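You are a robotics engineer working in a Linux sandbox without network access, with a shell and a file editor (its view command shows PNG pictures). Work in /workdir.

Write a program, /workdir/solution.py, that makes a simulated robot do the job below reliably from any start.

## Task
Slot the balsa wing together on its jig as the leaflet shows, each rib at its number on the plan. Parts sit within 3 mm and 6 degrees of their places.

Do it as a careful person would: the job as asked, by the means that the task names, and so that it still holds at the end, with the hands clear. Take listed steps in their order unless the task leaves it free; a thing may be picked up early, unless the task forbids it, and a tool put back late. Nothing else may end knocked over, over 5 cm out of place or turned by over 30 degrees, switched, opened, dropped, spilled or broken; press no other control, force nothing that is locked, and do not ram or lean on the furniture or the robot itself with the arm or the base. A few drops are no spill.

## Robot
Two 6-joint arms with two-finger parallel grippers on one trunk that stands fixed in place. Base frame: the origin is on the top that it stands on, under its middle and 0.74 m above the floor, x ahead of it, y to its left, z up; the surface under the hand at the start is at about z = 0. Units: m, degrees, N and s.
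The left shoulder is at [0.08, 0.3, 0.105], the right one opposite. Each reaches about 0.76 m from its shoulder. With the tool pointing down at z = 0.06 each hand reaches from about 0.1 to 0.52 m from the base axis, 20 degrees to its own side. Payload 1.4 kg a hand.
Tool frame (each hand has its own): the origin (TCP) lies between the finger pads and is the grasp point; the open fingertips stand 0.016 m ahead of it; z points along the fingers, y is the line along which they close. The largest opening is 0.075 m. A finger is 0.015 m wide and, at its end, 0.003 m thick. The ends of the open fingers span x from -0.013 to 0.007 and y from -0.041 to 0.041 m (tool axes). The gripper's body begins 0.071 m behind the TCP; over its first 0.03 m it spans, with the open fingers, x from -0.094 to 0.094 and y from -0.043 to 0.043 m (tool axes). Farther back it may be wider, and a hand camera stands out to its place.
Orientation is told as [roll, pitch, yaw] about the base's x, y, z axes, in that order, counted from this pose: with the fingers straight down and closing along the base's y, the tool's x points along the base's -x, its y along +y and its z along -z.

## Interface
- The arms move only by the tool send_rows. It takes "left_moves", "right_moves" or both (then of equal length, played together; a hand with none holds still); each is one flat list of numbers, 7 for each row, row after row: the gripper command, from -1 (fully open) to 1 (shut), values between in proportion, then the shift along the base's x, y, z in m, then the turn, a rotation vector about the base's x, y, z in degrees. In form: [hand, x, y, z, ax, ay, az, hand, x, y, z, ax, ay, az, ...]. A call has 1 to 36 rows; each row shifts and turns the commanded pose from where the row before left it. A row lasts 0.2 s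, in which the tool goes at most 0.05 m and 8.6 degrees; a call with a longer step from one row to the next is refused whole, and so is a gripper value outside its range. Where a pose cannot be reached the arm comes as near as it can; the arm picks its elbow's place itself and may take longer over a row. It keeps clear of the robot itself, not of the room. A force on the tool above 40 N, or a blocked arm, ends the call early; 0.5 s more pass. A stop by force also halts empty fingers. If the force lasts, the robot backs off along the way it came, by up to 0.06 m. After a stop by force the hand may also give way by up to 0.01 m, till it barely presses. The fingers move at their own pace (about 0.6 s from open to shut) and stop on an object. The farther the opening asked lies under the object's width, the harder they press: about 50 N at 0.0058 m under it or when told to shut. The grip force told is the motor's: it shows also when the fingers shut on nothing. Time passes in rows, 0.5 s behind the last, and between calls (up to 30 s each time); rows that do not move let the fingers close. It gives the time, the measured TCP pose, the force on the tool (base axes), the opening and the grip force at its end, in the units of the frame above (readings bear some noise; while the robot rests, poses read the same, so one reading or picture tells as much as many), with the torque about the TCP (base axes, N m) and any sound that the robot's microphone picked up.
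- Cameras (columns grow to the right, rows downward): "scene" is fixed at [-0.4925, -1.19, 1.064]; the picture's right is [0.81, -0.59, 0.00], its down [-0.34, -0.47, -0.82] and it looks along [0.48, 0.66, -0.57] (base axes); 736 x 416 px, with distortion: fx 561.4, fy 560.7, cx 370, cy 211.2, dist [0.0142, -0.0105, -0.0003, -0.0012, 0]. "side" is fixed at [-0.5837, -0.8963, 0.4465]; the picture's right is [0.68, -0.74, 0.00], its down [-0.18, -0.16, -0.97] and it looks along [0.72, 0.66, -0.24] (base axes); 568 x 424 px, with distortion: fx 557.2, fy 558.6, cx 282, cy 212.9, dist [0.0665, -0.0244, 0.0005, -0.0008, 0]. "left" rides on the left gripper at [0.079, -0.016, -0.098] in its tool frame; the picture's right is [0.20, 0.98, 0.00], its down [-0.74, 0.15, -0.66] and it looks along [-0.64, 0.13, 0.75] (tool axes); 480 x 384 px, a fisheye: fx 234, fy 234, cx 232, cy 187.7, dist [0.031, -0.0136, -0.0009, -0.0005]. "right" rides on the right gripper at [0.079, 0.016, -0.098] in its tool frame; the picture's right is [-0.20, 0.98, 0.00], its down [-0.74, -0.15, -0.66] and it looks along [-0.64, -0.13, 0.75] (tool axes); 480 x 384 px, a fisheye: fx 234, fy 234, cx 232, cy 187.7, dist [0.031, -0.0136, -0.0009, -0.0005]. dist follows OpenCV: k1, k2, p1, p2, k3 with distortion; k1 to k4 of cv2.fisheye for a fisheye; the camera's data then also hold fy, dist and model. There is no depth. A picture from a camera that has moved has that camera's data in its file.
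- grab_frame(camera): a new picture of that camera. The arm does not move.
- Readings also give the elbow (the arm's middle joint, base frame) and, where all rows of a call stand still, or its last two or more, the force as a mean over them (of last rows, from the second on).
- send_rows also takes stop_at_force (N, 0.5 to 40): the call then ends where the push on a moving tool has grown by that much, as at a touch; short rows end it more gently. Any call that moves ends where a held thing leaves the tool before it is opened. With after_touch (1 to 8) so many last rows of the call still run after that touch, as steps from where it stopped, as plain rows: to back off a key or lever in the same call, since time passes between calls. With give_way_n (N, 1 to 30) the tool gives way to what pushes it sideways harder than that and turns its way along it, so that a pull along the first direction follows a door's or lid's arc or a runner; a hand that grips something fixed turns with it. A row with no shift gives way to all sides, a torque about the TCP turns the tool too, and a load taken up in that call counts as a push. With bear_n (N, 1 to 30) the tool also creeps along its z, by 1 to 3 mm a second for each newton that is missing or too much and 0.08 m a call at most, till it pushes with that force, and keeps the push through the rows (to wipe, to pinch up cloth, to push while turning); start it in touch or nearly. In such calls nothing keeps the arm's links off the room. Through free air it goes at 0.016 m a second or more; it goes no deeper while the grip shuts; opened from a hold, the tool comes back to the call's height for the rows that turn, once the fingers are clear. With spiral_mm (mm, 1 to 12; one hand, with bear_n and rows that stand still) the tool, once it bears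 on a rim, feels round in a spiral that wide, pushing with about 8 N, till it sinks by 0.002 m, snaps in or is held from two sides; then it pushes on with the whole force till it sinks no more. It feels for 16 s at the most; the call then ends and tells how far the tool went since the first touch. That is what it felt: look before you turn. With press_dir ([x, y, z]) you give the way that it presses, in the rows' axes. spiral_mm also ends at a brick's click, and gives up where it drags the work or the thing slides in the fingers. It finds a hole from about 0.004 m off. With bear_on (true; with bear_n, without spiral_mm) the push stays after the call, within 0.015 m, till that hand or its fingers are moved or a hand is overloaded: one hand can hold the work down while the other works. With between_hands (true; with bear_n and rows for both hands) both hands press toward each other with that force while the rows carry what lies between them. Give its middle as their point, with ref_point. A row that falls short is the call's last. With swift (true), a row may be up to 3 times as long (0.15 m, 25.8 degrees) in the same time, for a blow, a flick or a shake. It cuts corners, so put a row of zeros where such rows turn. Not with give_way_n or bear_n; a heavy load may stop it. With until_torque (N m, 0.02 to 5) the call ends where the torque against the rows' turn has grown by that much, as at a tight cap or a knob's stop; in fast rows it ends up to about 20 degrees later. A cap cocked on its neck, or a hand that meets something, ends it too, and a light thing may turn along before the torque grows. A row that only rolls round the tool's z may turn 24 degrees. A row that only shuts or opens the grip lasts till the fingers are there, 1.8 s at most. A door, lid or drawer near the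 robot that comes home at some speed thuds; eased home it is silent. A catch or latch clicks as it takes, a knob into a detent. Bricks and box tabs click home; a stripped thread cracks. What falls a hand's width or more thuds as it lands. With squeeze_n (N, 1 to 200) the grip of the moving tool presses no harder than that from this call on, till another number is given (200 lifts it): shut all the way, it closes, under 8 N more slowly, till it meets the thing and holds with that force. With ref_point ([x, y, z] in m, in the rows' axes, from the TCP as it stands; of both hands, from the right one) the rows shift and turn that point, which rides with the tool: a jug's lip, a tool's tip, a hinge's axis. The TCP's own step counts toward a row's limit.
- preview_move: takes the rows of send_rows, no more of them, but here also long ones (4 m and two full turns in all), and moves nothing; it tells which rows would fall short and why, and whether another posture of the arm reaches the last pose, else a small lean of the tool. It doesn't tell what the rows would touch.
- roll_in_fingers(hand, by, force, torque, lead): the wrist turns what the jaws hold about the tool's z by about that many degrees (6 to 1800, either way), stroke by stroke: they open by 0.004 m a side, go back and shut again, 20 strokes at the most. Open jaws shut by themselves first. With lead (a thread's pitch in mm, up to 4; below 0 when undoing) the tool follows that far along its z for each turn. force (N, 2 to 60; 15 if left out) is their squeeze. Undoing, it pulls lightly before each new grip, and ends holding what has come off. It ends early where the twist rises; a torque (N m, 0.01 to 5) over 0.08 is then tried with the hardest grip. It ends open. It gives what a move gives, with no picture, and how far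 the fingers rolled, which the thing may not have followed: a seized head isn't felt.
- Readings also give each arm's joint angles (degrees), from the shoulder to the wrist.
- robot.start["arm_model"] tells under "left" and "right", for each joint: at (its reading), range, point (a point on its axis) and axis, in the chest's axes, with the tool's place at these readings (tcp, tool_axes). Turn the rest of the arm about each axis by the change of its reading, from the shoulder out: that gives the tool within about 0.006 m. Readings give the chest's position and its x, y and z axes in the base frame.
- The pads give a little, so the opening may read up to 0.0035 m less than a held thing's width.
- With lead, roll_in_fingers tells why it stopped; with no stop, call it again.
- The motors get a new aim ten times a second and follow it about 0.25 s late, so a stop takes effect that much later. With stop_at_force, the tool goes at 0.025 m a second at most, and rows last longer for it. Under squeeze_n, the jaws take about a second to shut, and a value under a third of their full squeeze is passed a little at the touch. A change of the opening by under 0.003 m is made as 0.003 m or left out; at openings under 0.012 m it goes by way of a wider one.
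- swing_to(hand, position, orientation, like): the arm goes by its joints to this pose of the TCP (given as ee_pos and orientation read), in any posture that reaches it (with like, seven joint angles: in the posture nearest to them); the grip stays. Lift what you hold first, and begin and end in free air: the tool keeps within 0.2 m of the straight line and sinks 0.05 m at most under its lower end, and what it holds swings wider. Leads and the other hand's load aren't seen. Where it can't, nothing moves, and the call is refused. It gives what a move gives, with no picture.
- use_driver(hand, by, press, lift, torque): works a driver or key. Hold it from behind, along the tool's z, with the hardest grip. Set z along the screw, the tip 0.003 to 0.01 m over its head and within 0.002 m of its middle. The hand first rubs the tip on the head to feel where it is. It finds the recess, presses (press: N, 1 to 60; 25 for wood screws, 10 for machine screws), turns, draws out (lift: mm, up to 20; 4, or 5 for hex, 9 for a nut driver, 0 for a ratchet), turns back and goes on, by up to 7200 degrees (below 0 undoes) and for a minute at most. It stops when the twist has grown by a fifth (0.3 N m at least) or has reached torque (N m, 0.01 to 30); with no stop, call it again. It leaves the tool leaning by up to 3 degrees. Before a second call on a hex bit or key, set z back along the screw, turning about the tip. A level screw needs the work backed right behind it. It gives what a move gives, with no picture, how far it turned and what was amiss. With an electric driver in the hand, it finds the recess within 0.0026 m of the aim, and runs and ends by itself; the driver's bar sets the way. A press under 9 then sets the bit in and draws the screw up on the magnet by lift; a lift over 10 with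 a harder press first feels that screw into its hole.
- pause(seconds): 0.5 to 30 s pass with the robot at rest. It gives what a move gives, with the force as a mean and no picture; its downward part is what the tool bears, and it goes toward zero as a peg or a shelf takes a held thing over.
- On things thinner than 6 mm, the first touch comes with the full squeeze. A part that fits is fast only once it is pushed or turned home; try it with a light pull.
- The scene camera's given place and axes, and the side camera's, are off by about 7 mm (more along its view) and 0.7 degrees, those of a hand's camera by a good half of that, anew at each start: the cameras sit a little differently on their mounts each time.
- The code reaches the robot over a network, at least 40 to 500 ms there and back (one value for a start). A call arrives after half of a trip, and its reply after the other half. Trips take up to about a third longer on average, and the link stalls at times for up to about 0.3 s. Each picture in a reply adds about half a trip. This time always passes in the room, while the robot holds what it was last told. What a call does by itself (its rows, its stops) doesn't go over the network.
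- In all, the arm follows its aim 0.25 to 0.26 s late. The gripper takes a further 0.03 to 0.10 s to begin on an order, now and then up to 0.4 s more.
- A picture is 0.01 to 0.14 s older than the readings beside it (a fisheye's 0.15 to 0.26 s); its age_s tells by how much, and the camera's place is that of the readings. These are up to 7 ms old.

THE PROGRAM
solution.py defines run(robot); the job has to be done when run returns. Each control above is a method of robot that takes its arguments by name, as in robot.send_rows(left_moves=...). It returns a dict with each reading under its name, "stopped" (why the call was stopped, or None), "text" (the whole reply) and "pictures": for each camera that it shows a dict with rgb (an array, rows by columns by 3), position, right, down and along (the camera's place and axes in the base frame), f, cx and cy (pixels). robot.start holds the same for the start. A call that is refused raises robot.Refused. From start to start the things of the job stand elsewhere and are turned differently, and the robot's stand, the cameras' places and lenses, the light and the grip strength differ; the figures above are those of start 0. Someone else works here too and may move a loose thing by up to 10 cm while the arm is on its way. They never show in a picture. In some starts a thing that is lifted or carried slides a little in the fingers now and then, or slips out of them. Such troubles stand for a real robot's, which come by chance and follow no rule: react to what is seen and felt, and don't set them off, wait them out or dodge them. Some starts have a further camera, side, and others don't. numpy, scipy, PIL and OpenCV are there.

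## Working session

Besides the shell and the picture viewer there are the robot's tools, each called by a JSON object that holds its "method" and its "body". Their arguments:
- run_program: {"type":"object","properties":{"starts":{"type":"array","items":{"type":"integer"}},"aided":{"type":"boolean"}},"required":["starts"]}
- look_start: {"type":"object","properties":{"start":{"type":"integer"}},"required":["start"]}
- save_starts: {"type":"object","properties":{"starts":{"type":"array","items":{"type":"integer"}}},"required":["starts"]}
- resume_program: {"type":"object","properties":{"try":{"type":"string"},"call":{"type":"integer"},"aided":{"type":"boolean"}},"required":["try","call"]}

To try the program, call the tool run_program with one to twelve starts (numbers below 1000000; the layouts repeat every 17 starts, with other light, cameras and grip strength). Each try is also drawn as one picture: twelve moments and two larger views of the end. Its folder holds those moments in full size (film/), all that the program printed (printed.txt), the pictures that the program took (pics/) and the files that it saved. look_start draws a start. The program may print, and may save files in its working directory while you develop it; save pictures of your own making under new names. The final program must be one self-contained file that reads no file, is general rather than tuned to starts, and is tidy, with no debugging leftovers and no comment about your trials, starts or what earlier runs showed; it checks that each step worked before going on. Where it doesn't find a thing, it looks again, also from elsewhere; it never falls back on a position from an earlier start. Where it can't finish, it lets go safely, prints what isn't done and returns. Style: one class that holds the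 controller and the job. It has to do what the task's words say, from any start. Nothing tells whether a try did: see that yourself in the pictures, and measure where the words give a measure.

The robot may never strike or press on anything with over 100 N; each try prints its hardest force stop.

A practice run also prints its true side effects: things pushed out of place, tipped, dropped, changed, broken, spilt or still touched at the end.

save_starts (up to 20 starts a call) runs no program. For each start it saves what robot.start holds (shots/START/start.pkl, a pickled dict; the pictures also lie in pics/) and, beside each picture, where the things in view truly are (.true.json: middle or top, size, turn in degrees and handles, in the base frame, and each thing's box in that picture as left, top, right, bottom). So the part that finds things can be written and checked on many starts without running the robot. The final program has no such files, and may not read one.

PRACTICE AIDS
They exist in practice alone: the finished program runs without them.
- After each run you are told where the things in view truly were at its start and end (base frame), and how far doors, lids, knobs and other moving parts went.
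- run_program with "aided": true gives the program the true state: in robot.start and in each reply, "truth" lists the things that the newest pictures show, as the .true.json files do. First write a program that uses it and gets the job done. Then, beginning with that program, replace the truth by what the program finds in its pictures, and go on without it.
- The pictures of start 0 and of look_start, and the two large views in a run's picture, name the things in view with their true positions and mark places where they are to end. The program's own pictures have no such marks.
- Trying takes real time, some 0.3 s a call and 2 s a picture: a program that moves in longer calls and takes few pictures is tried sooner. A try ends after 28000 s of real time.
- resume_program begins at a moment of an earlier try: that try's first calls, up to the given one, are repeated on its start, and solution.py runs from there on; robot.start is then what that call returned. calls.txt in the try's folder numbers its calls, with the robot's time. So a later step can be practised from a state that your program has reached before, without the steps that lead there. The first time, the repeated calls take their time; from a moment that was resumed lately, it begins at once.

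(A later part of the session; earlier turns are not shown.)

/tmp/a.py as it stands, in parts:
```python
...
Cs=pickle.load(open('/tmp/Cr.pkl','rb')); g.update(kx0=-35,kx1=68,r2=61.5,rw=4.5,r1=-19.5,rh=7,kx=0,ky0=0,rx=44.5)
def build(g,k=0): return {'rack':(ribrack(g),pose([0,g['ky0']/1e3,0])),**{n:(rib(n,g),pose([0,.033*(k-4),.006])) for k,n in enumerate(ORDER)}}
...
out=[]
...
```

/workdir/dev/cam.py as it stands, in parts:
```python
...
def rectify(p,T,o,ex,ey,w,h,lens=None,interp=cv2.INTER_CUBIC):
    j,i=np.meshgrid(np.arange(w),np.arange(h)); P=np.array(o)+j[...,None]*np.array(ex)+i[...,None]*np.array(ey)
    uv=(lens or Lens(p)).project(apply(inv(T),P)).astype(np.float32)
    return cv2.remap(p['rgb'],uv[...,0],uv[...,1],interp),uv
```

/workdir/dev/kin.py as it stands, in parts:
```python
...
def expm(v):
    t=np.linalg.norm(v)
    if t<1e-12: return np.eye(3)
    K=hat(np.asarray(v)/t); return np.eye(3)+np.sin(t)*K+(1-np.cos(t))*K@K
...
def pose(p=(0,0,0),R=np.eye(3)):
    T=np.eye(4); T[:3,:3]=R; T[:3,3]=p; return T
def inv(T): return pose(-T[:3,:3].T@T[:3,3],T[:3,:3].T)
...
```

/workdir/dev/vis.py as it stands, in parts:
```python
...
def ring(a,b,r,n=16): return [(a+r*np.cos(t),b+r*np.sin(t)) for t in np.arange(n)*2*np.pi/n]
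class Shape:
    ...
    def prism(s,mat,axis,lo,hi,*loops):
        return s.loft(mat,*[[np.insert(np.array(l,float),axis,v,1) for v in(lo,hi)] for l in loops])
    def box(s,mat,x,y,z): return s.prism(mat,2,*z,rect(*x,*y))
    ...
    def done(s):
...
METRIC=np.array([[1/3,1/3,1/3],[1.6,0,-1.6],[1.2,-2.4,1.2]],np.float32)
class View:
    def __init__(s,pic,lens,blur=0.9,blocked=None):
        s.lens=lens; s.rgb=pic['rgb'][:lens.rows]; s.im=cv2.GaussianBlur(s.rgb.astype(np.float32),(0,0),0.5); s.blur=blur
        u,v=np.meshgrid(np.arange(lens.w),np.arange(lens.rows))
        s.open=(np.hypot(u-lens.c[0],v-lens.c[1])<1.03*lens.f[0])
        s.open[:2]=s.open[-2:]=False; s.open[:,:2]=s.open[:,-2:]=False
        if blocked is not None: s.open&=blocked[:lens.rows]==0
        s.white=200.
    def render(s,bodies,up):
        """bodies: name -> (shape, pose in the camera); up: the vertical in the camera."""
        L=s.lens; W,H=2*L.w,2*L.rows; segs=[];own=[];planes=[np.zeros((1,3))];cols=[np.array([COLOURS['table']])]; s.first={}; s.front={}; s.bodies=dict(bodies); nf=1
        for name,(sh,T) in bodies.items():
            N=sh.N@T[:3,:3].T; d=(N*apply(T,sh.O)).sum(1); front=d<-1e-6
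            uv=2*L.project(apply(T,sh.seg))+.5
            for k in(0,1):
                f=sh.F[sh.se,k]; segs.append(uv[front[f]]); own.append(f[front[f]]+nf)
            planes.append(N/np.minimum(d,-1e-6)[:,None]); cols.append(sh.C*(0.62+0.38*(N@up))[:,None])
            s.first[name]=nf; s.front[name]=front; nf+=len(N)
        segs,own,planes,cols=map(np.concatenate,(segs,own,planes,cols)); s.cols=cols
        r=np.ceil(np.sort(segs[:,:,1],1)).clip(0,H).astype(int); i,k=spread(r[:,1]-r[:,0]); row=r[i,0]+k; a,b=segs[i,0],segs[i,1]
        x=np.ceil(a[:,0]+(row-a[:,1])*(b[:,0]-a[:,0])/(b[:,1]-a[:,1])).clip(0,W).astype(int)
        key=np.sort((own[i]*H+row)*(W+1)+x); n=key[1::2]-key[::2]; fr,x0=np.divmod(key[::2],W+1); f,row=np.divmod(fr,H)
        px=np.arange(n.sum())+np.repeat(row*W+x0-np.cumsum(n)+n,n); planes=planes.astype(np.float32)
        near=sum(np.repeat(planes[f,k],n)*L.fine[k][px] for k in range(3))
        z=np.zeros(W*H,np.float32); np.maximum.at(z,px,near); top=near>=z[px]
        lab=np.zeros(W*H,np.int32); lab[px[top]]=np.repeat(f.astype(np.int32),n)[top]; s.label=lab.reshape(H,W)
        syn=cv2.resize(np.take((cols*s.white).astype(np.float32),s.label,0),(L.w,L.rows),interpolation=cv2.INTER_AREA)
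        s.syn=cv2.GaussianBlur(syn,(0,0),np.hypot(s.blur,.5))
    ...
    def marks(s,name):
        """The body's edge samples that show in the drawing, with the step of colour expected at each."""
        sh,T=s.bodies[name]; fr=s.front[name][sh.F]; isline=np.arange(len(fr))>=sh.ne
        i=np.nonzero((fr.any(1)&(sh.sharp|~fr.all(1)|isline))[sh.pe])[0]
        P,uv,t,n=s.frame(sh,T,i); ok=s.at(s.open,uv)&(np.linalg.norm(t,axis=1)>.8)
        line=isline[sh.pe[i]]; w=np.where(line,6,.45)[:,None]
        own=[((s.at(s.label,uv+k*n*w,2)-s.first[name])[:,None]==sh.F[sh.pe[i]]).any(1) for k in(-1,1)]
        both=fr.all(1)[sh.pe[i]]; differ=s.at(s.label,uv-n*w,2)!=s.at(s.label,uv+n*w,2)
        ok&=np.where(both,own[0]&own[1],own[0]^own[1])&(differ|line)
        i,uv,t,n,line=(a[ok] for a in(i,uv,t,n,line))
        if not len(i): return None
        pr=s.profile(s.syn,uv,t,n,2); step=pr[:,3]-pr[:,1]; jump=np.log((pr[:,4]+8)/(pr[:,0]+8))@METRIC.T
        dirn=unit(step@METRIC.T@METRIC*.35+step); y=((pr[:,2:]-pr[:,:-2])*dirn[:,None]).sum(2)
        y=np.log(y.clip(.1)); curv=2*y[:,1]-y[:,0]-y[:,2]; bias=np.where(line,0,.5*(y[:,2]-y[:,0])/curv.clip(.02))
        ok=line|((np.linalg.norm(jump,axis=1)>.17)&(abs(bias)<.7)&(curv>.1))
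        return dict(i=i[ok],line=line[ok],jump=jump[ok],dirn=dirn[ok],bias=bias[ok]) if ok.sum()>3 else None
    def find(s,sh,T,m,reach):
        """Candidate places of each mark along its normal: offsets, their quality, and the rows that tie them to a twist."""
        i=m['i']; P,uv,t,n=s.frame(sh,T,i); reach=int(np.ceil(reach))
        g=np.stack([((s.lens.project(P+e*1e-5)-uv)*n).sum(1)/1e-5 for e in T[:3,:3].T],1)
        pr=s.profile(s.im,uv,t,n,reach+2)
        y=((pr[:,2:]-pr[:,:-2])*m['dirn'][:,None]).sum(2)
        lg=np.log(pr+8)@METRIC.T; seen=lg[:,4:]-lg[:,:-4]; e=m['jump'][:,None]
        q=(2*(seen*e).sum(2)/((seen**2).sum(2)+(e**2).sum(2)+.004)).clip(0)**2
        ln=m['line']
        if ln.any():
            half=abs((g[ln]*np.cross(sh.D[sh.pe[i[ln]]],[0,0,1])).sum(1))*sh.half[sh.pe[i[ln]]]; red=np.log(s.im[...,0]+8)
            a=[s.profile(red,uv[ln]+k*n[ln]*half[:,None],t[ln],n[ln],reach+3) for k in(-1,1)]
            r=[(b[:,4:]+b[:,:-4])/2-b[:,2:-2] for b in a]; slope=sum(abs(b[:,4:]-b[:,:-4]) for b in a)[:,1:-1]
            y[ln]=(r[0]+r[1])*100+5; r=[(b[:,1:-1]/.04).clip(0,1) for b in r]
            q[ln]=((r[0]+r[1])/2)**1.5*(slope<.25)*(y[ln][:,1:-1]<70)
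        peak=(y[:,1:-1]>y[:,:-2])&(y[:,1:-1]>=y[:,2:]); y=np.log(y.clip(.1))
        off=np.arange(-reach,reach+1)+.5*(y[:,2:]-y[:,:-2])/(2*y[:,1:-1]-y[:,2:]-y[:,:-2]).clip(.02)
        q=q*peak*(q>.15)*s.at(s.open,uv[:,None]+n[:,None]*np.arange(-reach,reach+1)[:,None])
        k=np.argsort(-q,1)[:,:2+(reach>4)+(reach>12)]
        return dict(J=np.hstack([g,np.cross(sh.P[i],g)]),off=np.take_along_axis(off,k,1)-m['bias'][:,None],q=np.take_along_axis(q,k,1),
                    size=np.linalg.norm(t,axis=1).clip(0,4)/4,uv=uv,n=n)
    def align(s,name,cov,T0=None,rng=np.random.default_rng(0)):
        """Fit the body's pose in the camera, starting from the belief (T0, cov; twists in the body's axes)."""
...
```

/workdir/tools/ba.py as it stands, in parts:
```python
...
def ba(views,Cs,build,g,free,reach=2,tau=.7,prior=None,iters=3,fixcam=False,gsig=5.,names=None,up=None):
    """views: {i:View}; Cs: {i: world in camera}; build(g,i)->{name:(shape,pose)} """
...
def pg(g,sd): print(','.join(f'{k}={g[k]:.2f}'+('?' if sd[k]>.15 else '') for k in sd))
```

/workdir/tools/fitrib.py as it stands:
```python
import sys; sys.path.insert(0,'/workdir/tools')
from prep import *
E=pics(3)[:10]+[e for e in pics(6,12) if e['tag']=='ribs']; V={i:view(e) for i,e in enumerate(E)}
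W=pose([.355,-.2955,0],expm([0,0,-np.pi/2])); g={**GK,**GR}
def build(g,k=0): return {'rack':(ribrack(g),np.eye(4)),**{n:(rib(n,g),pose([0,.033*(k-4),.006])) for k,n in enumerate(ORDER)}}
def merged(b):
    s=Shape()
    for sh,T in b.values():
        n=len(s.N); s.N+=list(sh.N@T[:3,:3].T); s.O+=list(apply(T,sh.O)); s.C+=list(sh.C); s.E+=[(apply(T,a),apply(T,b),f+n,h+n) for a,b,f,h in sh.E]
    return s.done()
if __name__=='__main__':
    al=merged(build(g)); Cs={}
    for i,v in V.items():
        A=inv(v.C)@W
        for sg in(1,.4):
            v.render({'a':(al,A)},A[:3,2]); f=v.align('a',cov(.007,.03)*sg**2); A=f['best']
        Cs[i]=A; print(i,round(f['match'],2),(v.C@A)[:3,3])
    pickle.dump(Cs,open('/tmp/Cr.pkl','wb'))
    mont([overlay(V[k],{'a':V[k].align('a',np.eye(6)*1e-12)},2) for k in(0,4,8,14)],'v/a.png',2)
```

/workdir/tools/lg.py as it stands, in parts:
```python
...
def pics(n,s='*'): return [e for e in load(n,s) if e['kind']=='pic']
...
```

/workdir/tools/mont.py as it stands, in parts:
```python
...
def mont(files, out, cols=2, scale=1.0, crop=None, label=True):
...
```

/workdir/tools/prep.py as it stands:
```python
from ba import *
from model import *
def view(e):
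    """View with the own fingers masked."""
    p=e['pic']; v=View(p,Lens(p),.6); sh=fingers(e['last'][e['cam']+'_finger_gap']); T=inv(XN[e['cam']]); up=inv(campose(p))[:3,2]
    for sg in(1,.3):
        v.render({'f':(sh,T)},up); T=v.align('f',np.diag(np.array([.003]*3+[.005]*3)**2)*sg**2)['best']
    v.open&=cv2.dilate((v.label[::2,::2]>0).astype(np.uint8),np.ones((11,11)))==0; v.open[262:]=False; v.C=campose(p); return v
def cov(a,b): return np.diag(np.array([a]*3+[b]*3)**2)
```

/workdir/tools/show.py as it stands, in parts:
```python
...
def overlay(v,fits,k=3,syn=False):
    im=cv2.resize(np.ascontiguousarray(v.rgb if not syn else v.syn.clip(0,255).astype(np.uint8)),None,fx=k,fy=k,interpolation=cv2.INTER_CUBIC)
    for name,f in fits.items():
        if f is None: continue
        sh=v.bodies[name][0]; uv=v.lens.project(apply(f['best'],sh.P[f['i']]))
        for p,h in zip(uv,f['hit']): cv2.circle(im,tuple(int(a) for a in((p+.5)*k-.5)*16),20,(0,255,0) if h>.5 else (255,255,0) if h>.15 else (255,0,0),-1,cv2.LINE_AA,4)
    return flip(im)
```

View /workdir/v/a.png

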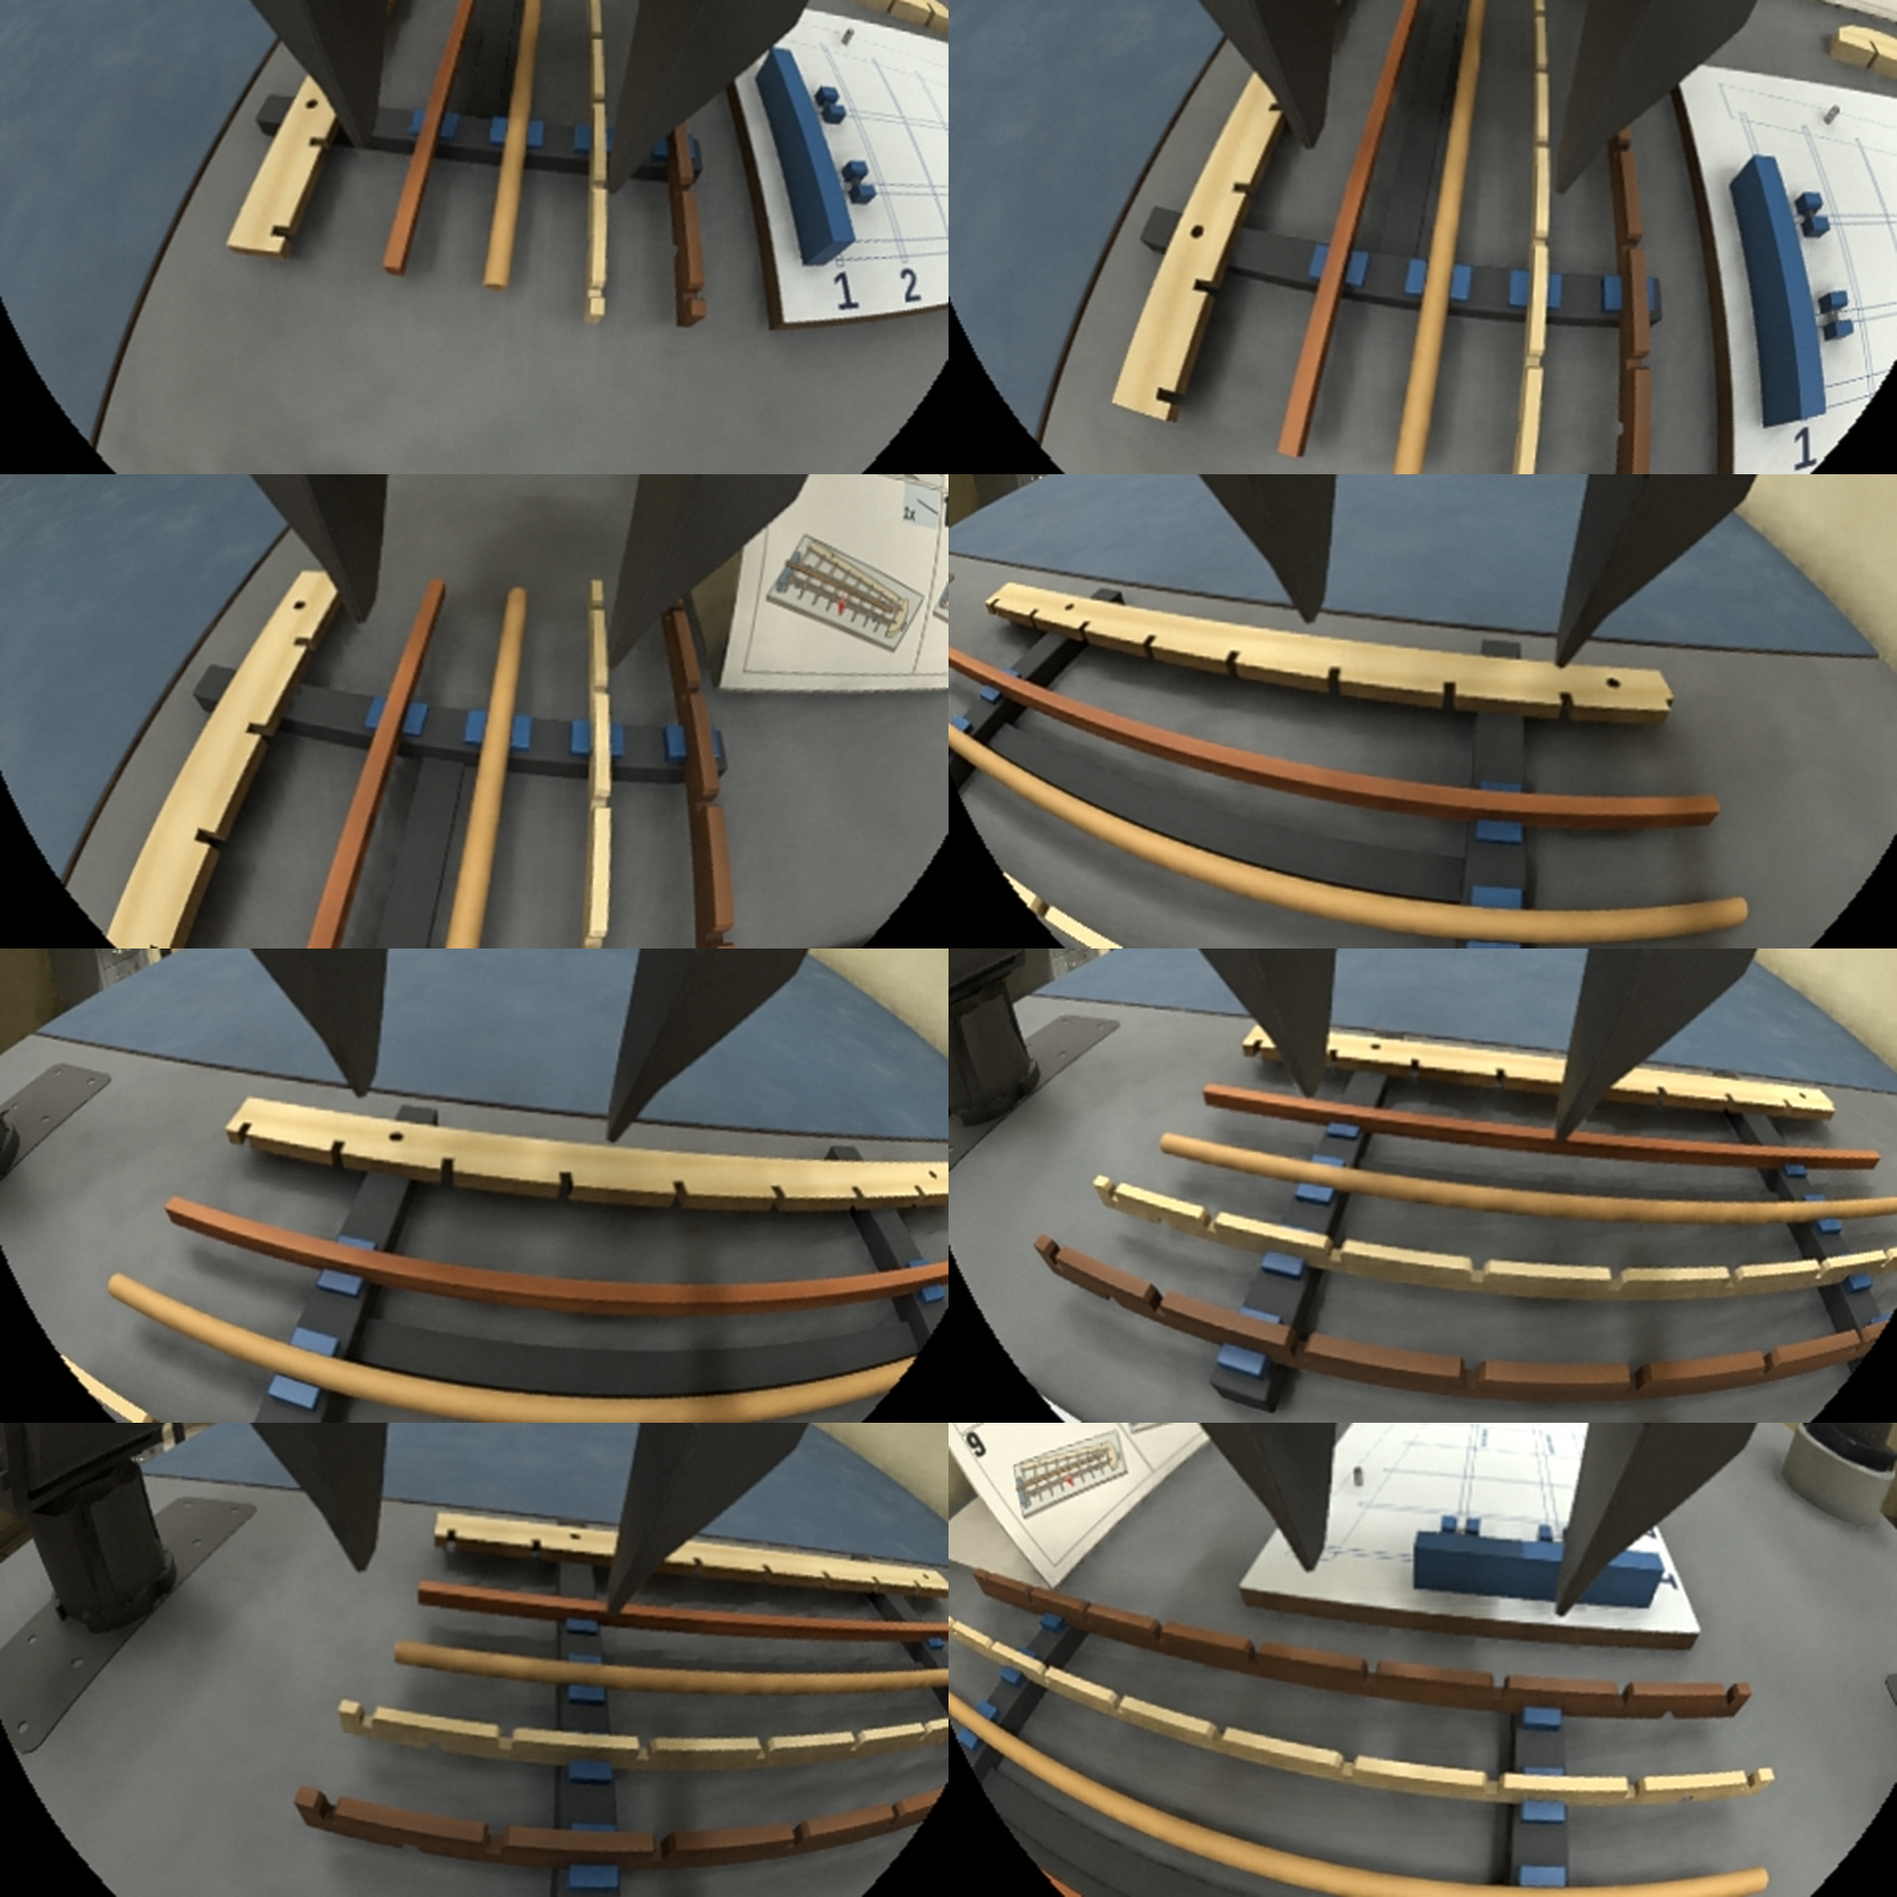

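```bash
cd /workdir && python - <<'E'
s=open('dev/vis.py').read()
s=s.replace("s.im=cv2.GaussianBlur(s.rgb.astype(np.float32),(0,0),0.5)","s.im=cv2.GaussianBlur(LIGHT[s.rgb],(0,0),0.5)")
s=s.replace("class View:","GAM=2.2\nLIGHT=(255*((np.arange(256)+8)/255)**GAM).astype(np.float32)\ndef dens(a): return np.log(a+.05)/GAM\nclass View:")
s=s.replace("np.take((cols*s.white).astype(np.float32),s.label,0)","np.take(LIGHT[(cols*s.white).astype(int)],s.label,0)")
s=s.replace("jump=np.log((pr[:,4]+8)/(pr[:,0]+8))@METRIC.T","jump=(dens(pr[:,4])-dens(pr[:,0]))@METRIC.T").replace("lg=np.log(pr+8)@METRIC.T","lg=dens(pr)@METRIC.T").replace("red=np.log(s.im[...,0]+8)","red=dens(s.im[...,0])+2").replace("y.clip(.1)","y.clip(.01)")
open('dev/vis.py','w').write(s)
E
OMP_NUM_THREADS=1 python /tmp/a.py | tail -2
cat >> dev/model.py <<'E'
GS=dict(b1=95,b2=-100,bw=7,bx0=-14,bx1=180,lx0=75,lx1=91,lh=5,cl=6,cw=7,cg=.5,chh=5,mt=2.5,mh=14,md=7,rt=2,rh=11,rd=5.5,sw=1.8,sc=1.5,y0=168,y1=-175,kw=3,kh=3,dr=4,d0=168,d1=-162,tw=3,th=8,
  ef=81.85,ew=22.15,eh=7,eh2=7,en=87.3,enw=1.8,e0=168,e1=-162,hr=2.8,hx=94.85,rx=32,ry=0,dx=64,dy=-8.5,tx=98,ty=-8.5,ex=56.7,ey=-5.5)
def spar(t,h,d,g):
    o=[(g.y1,0)]+[p for y in(-100,140) for p in((y-g.kw,0),(y,g.kh),(y+g.kw,0))]+[(g.y0,0),(g.y0,h)]
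    for y in range(160,-161,-40): o+=[(y+g.sw+g.sc,h),(y+g.sw,h-g.sc),(y+g.sw,d),(y-g.sw,d),(y-g.sw,h-g.sc),(y-g.sw-g.sc,h)]
    return o+[(g.y1,h)]
def sticks(g=GS):
    g=type('g',(),g); r=Shape(); out={}
    for y in(g.b1,g.b2):
        r.box('rack',(g.bx0,g.bx1),(y-g.bw,y+g.bw),(0,12))
        for x,t in((0,2.5),(32,2),(64,4),(98,3)):
            for k in(-1,1): r.box('blue',(x+k*(t+g.cg),x+k*(t+g.cg+g.cw)),(y-g.cl,y+g.cl),(12,12+g.chh))
    out['rack']=r.box('rack',(g.lx0,g.lx1),(g.b2+g.bw,g.b1-g.bw),(0,g.lh)).done(),np.eye(4)
    at=lambda x,y:pose([x/1e3,y/1e3,.012])
    out['main']=Shape().prism('walnut',0,-g.mt,g.mt,spar(g.mt,g.mh,g.md,g)).done(),at(0,0)
    out['rear']=Shape().prism('balsa',0,-g.rt,g.rt,spar(g.rt,g.rh,g.rd,g)).done(),at(g.rx,g.ry)
    out['dowel']=Shape().prism('dowel',1,g.d1,g.d0,ring(0,4,g.dr,16)).done(),at(g.dx,g.dy)
    out['top']=Shape().box('cedar',(-g.tw,g.tw),(g.d1,g.d0),(0,g.th)).done(),at(g.tx,g.ty)
    f=lambda y:(g.ef+y*.1125,y)
    o=[(g.ef+g.ew+y*.1125,y) for y in(g.e1,g.e0)]+[f(g.e0)]
    for y in range(160,-160,-40): o+=[f(y+g.enw),(g.en+y*.1125,y+g.enw),(g.en+y*.1125,y-g.enw),f(y-g.enw)]
    o+=[f(-160+g.enw),(g.en-18,-160+g.enw),(g.en-18,g.e1)]
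    out['edge']=Shape().prism('balsa',2,0,g.eh,o,*[ring(g.hx+y*.1125,y,g.hr,8) for y in(100,-140)]).done(),at(g.ex,g.ey)
    return out
E
cat > tools/fitstick.py <<'E'
import sys; sys.path.insert(0,'/workdir/tools')
from prep import *
from fitrib import merged
E=[e for s in(12,11) for e in pics(6,s) if e['tag']=='sticks']; V={i:view(e) for i,e in enumerate(E)}
W=pose([.3775,.222,0],expm([0,0,np.pi/2])); g=dict(GS); build=lambda g,k=0:sticks(g)
al=merged(build(g)); Cs={}
for i,v in V.items():
    A=inv(v.C)@W
    for sg in(1,.4):
        v.render({'a':(al,A)},A[:3,2]); f=v.align('a',cov(.007,.03)*sg**2); A=f['best']
    Cs[i]=A
free=[k for k in g if k not in('cg','eh2','d0')]
for reach,tau in((7,2.5),(5,2),(4,1.5),(3,1),(2,.7),(2,.6),(2,.5)): sd=ba(V,Cs,build,g,free,reach,tau,gsig=1.)
pg(g,sd); pickle.dump((Cs,g),open('/tmp/Cs.pkl','wb'))
mont([overlay(V[k],{n:V[k].align(n,np.eye(6)*1e-12) for n in V[k].bodies},2) for k in(4,13,15,22)],'v/a.png',2)
E
OMP_NUM_THREADS=1 python tools/fitstick.py
```

```text
ba 2 28405 0.094
kx0=-37.82,kx1=66.15,ky=148.47,r1=-20.11,r2=60.01,rw=4.71,rh=6.76,ry=149.08,th=1.49,nx=-38.00,lip=-35.52,liph=8.00,cb=3.35,cw=-26.94,ch=15.00,h1=19.70,h2=22.71,h3=23.86,tw=3.35,tc=1.74,tb=16.40,h4=24.11,a1=23.19,a2=20.49,a3=16.67,a4=12.20,a5=6.99,t1=105.08,mw=2.77,mh=7.19,mc=1.48,rw2=2.46,rh2=5.84,rc=1.46,rx=46.15,o1x=-14.71,o1z=9.81,o2x=33.87,o2z=9.91,orr=3.31,ky0=-0.36
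ba 7 49612 0.194
ba 5 51331 0.172
ba 4 49835 0.15
ba 3 46950 0.131
ba 2 44159 0.118
ba 2 42846 0.112
ba 2 41011 0.106
b1=94.99,b2=-105.07,bw=7.83,bx0=-13.75,bx1=182.02,lx0=73.94,lx1=88.26,lh=3.70,cl=5.80,cw=5.62,chh=3.63,mt=2.53,mh=14.13,md=7.17,rt=1.99,rh=11.11,rd=5.59,sw=1.68,sc=1.55,y0=168.12,y1=-175.17,kw=2.86,kh=5.98?,dr=3.89,d1=-161.96,tw=2.87,th=7.96,ef=80.89?,ew=24.28,eh=7.17,en=86.89?,enw=2.22,e0=171.26,e1=-158.91?,hr=3.70,hx=96.36?,rx=32.01,ry=-0.05,dx=64.09,dy=-8.03,tx=98.11,ty=-8.01,ex=56.83?,ey=-6.15
```

View /workdir/v/a.png

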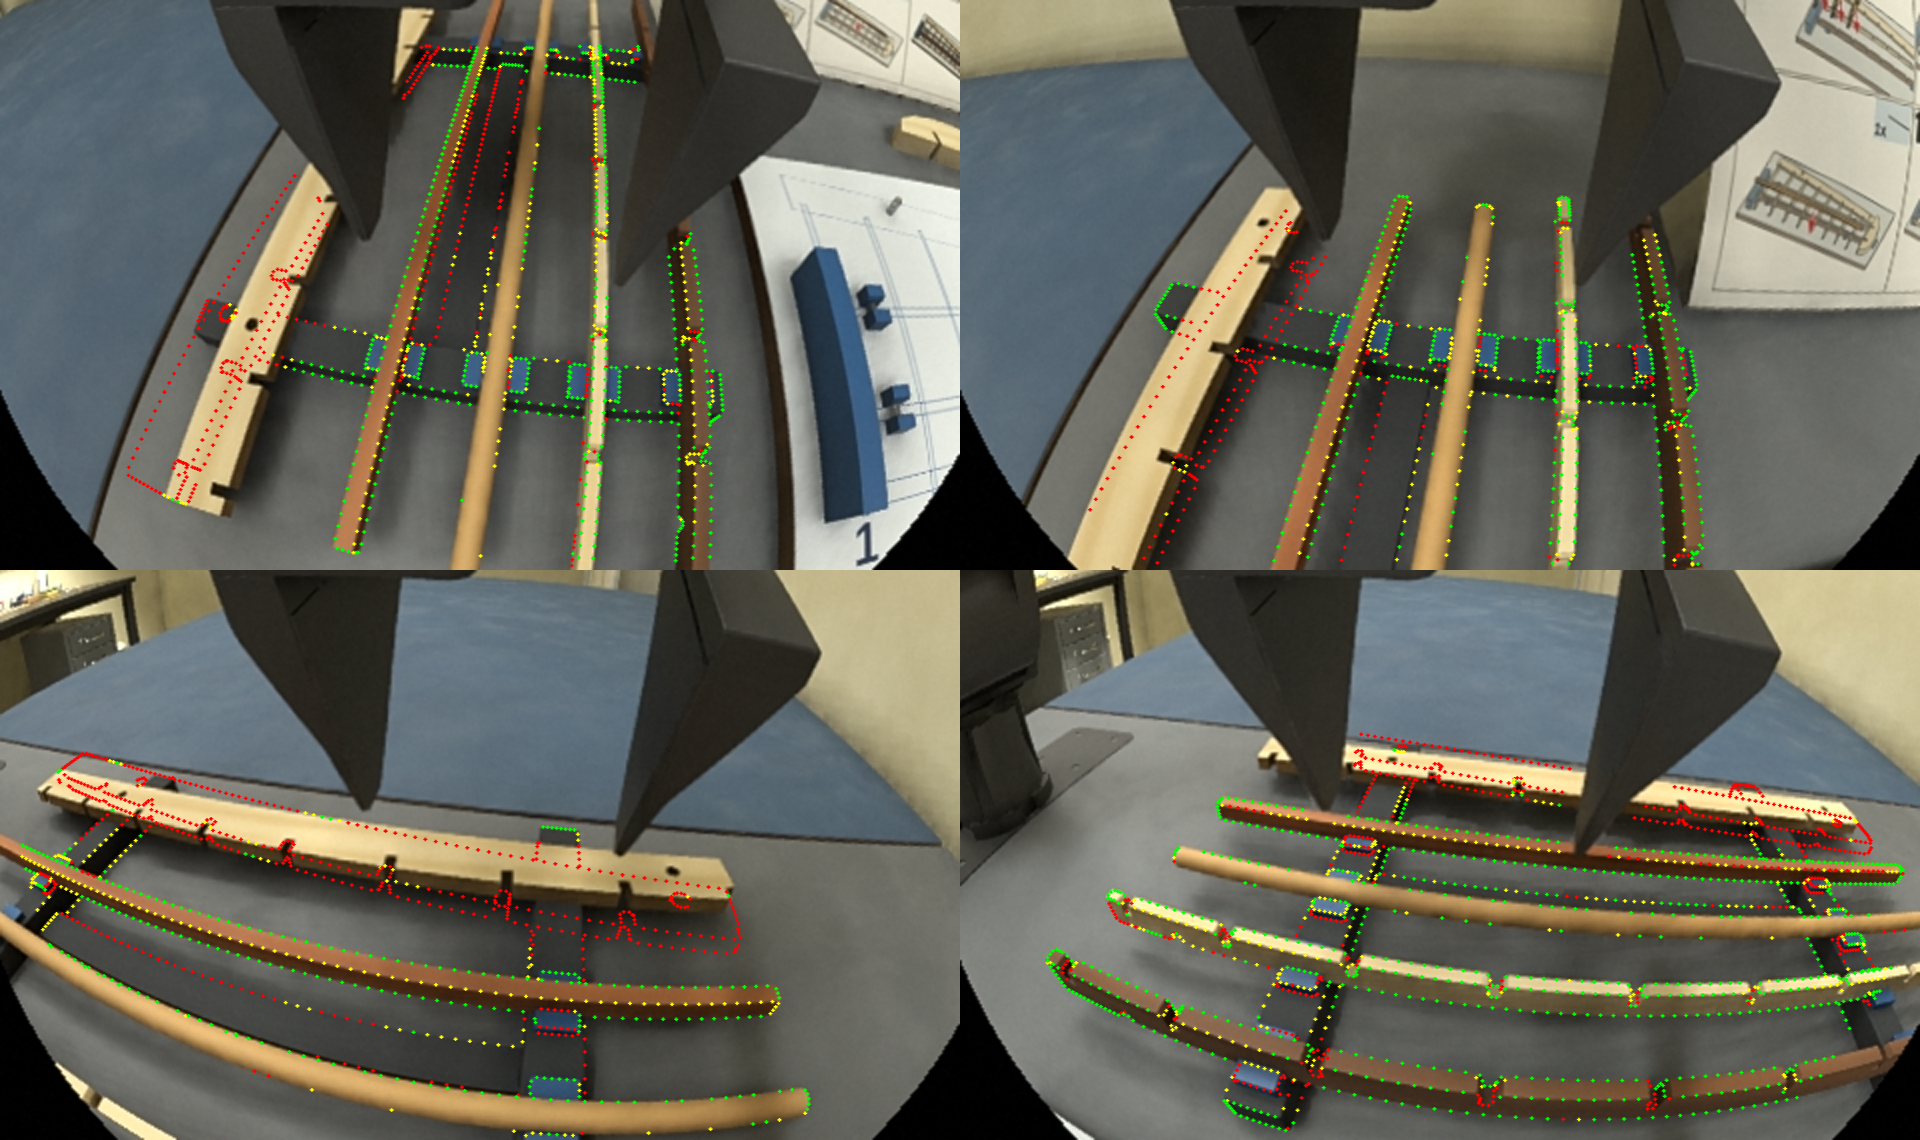

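```bash
cd /workdir && python - <<'E'
s=open('dev/model.py').read()
s=s.replace(",at(g.ex,g.ey)",",at(g.ex,g.ey)@pose(R=expm([0,0,np.radians(g.ea)]))@pose([-.093,0,0])")
s+='''GS.update(b1=94.99,b2=-105.07,bw=7.83,bx0=-13.75,bx1=182.02,lx0=74,lx1=94,lh=3.70,cl=5.80,cw=5.62,chh=3.63,mt=2.53,mh=14.13,md=7.17,rt=1.99,rh=11.11,rd=5.59,sw=1.68,sc=1.55,kh=4,dy=-8,ty=-8,ex=150,ey=-5.5,ea=6.4)
'''
open('dev/model.py','w').write(s)
E
sed -i "s/'eh2','d0')/'eh2','d0','ef')/" tools/fitstick.py; cat >> tools/fitstick.py <<'E'
def rect_avg(T,o,ex,ey,w,h,nrm,pw=3):
    acc=0;ws=0
    j,i_=np.meshgrid(np.arange(w),np.arange(h)); P=np.array(o)+j[...,None]*np.array(ex)+i_[...,None]*np.array(ey)
    for i,v in V.items():
        C=inv(Cs[i]@T); d=C[:3,3]-P; r=np.linalg.norm(d,axis=2); cs=(d@nrm/r).clip(0)
        im,uv=rectify(E[i]['pic'],C,o,ex,ey,w,h); wt=(v.at(v.open,uv)*(cs/r**2)**pw)[...,None]; acc=acc+im*wt; ws=ws+wt
    return (acc/(ws+1e-9)).clip(0,255).astype(np.uint8)
B=build(g); k=1e-4; out=[]
for y in(.175,-.0):
    out.append(rect_avg(B['edge'][1],[.075+y*.1125,y,.007],[-k*.1125,-k,0],[k,0,0],1800,360,np.array([0,0,1]),5))
    out.append((rect_avg(B['main'][1],[.0025,y,.02],[0,-k,0],[0,0,-k],1800,250,np.array([1,0,0]))*1.8).clip(0,255).astype(np.uint8))
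    out.append(rect_avg(B['rear'][1],[.002,y,.02],[0,-k,0],[0,0,-k],1800,250,np.array([1,0,0])))
cv2.imwrite('v/b.png',np.vstack(out)[...,::-1])
E
OMP_NUM_THREADS=1 python tools/fitstick.py | tail -2
```

```text
ba 2 48181 0.102
b1=94.99,b2=-105.03,bw=7.83,bx0=-13.77,bx1=182.00,lx0=73.85,lx1=94.14,lh=3.62,cl=5.79,cw=5.60,chh=3.61,mt=2.53,mh=14.14,md=7.17,rt=1.99,rh=11.11,rd=5.58,sw=1.69,sc=1.53,y0=168.09,y1=-175.20,kw=2.86,kh=5.90?,dr=3.89,d1=-161.93,tw=2.88,th=7.88,ew=21.93,eh=7.19,en=87.77,enw=2.22,e0=168.14,e1=-162.13,hr=3.00,hx=94.78,rx=32.01,ry=-0.04,dx=64.07,dy=-8.06,tx=98.08,ty=-8.04,ex=150.36,ey=-5.09,ea=6.37
```

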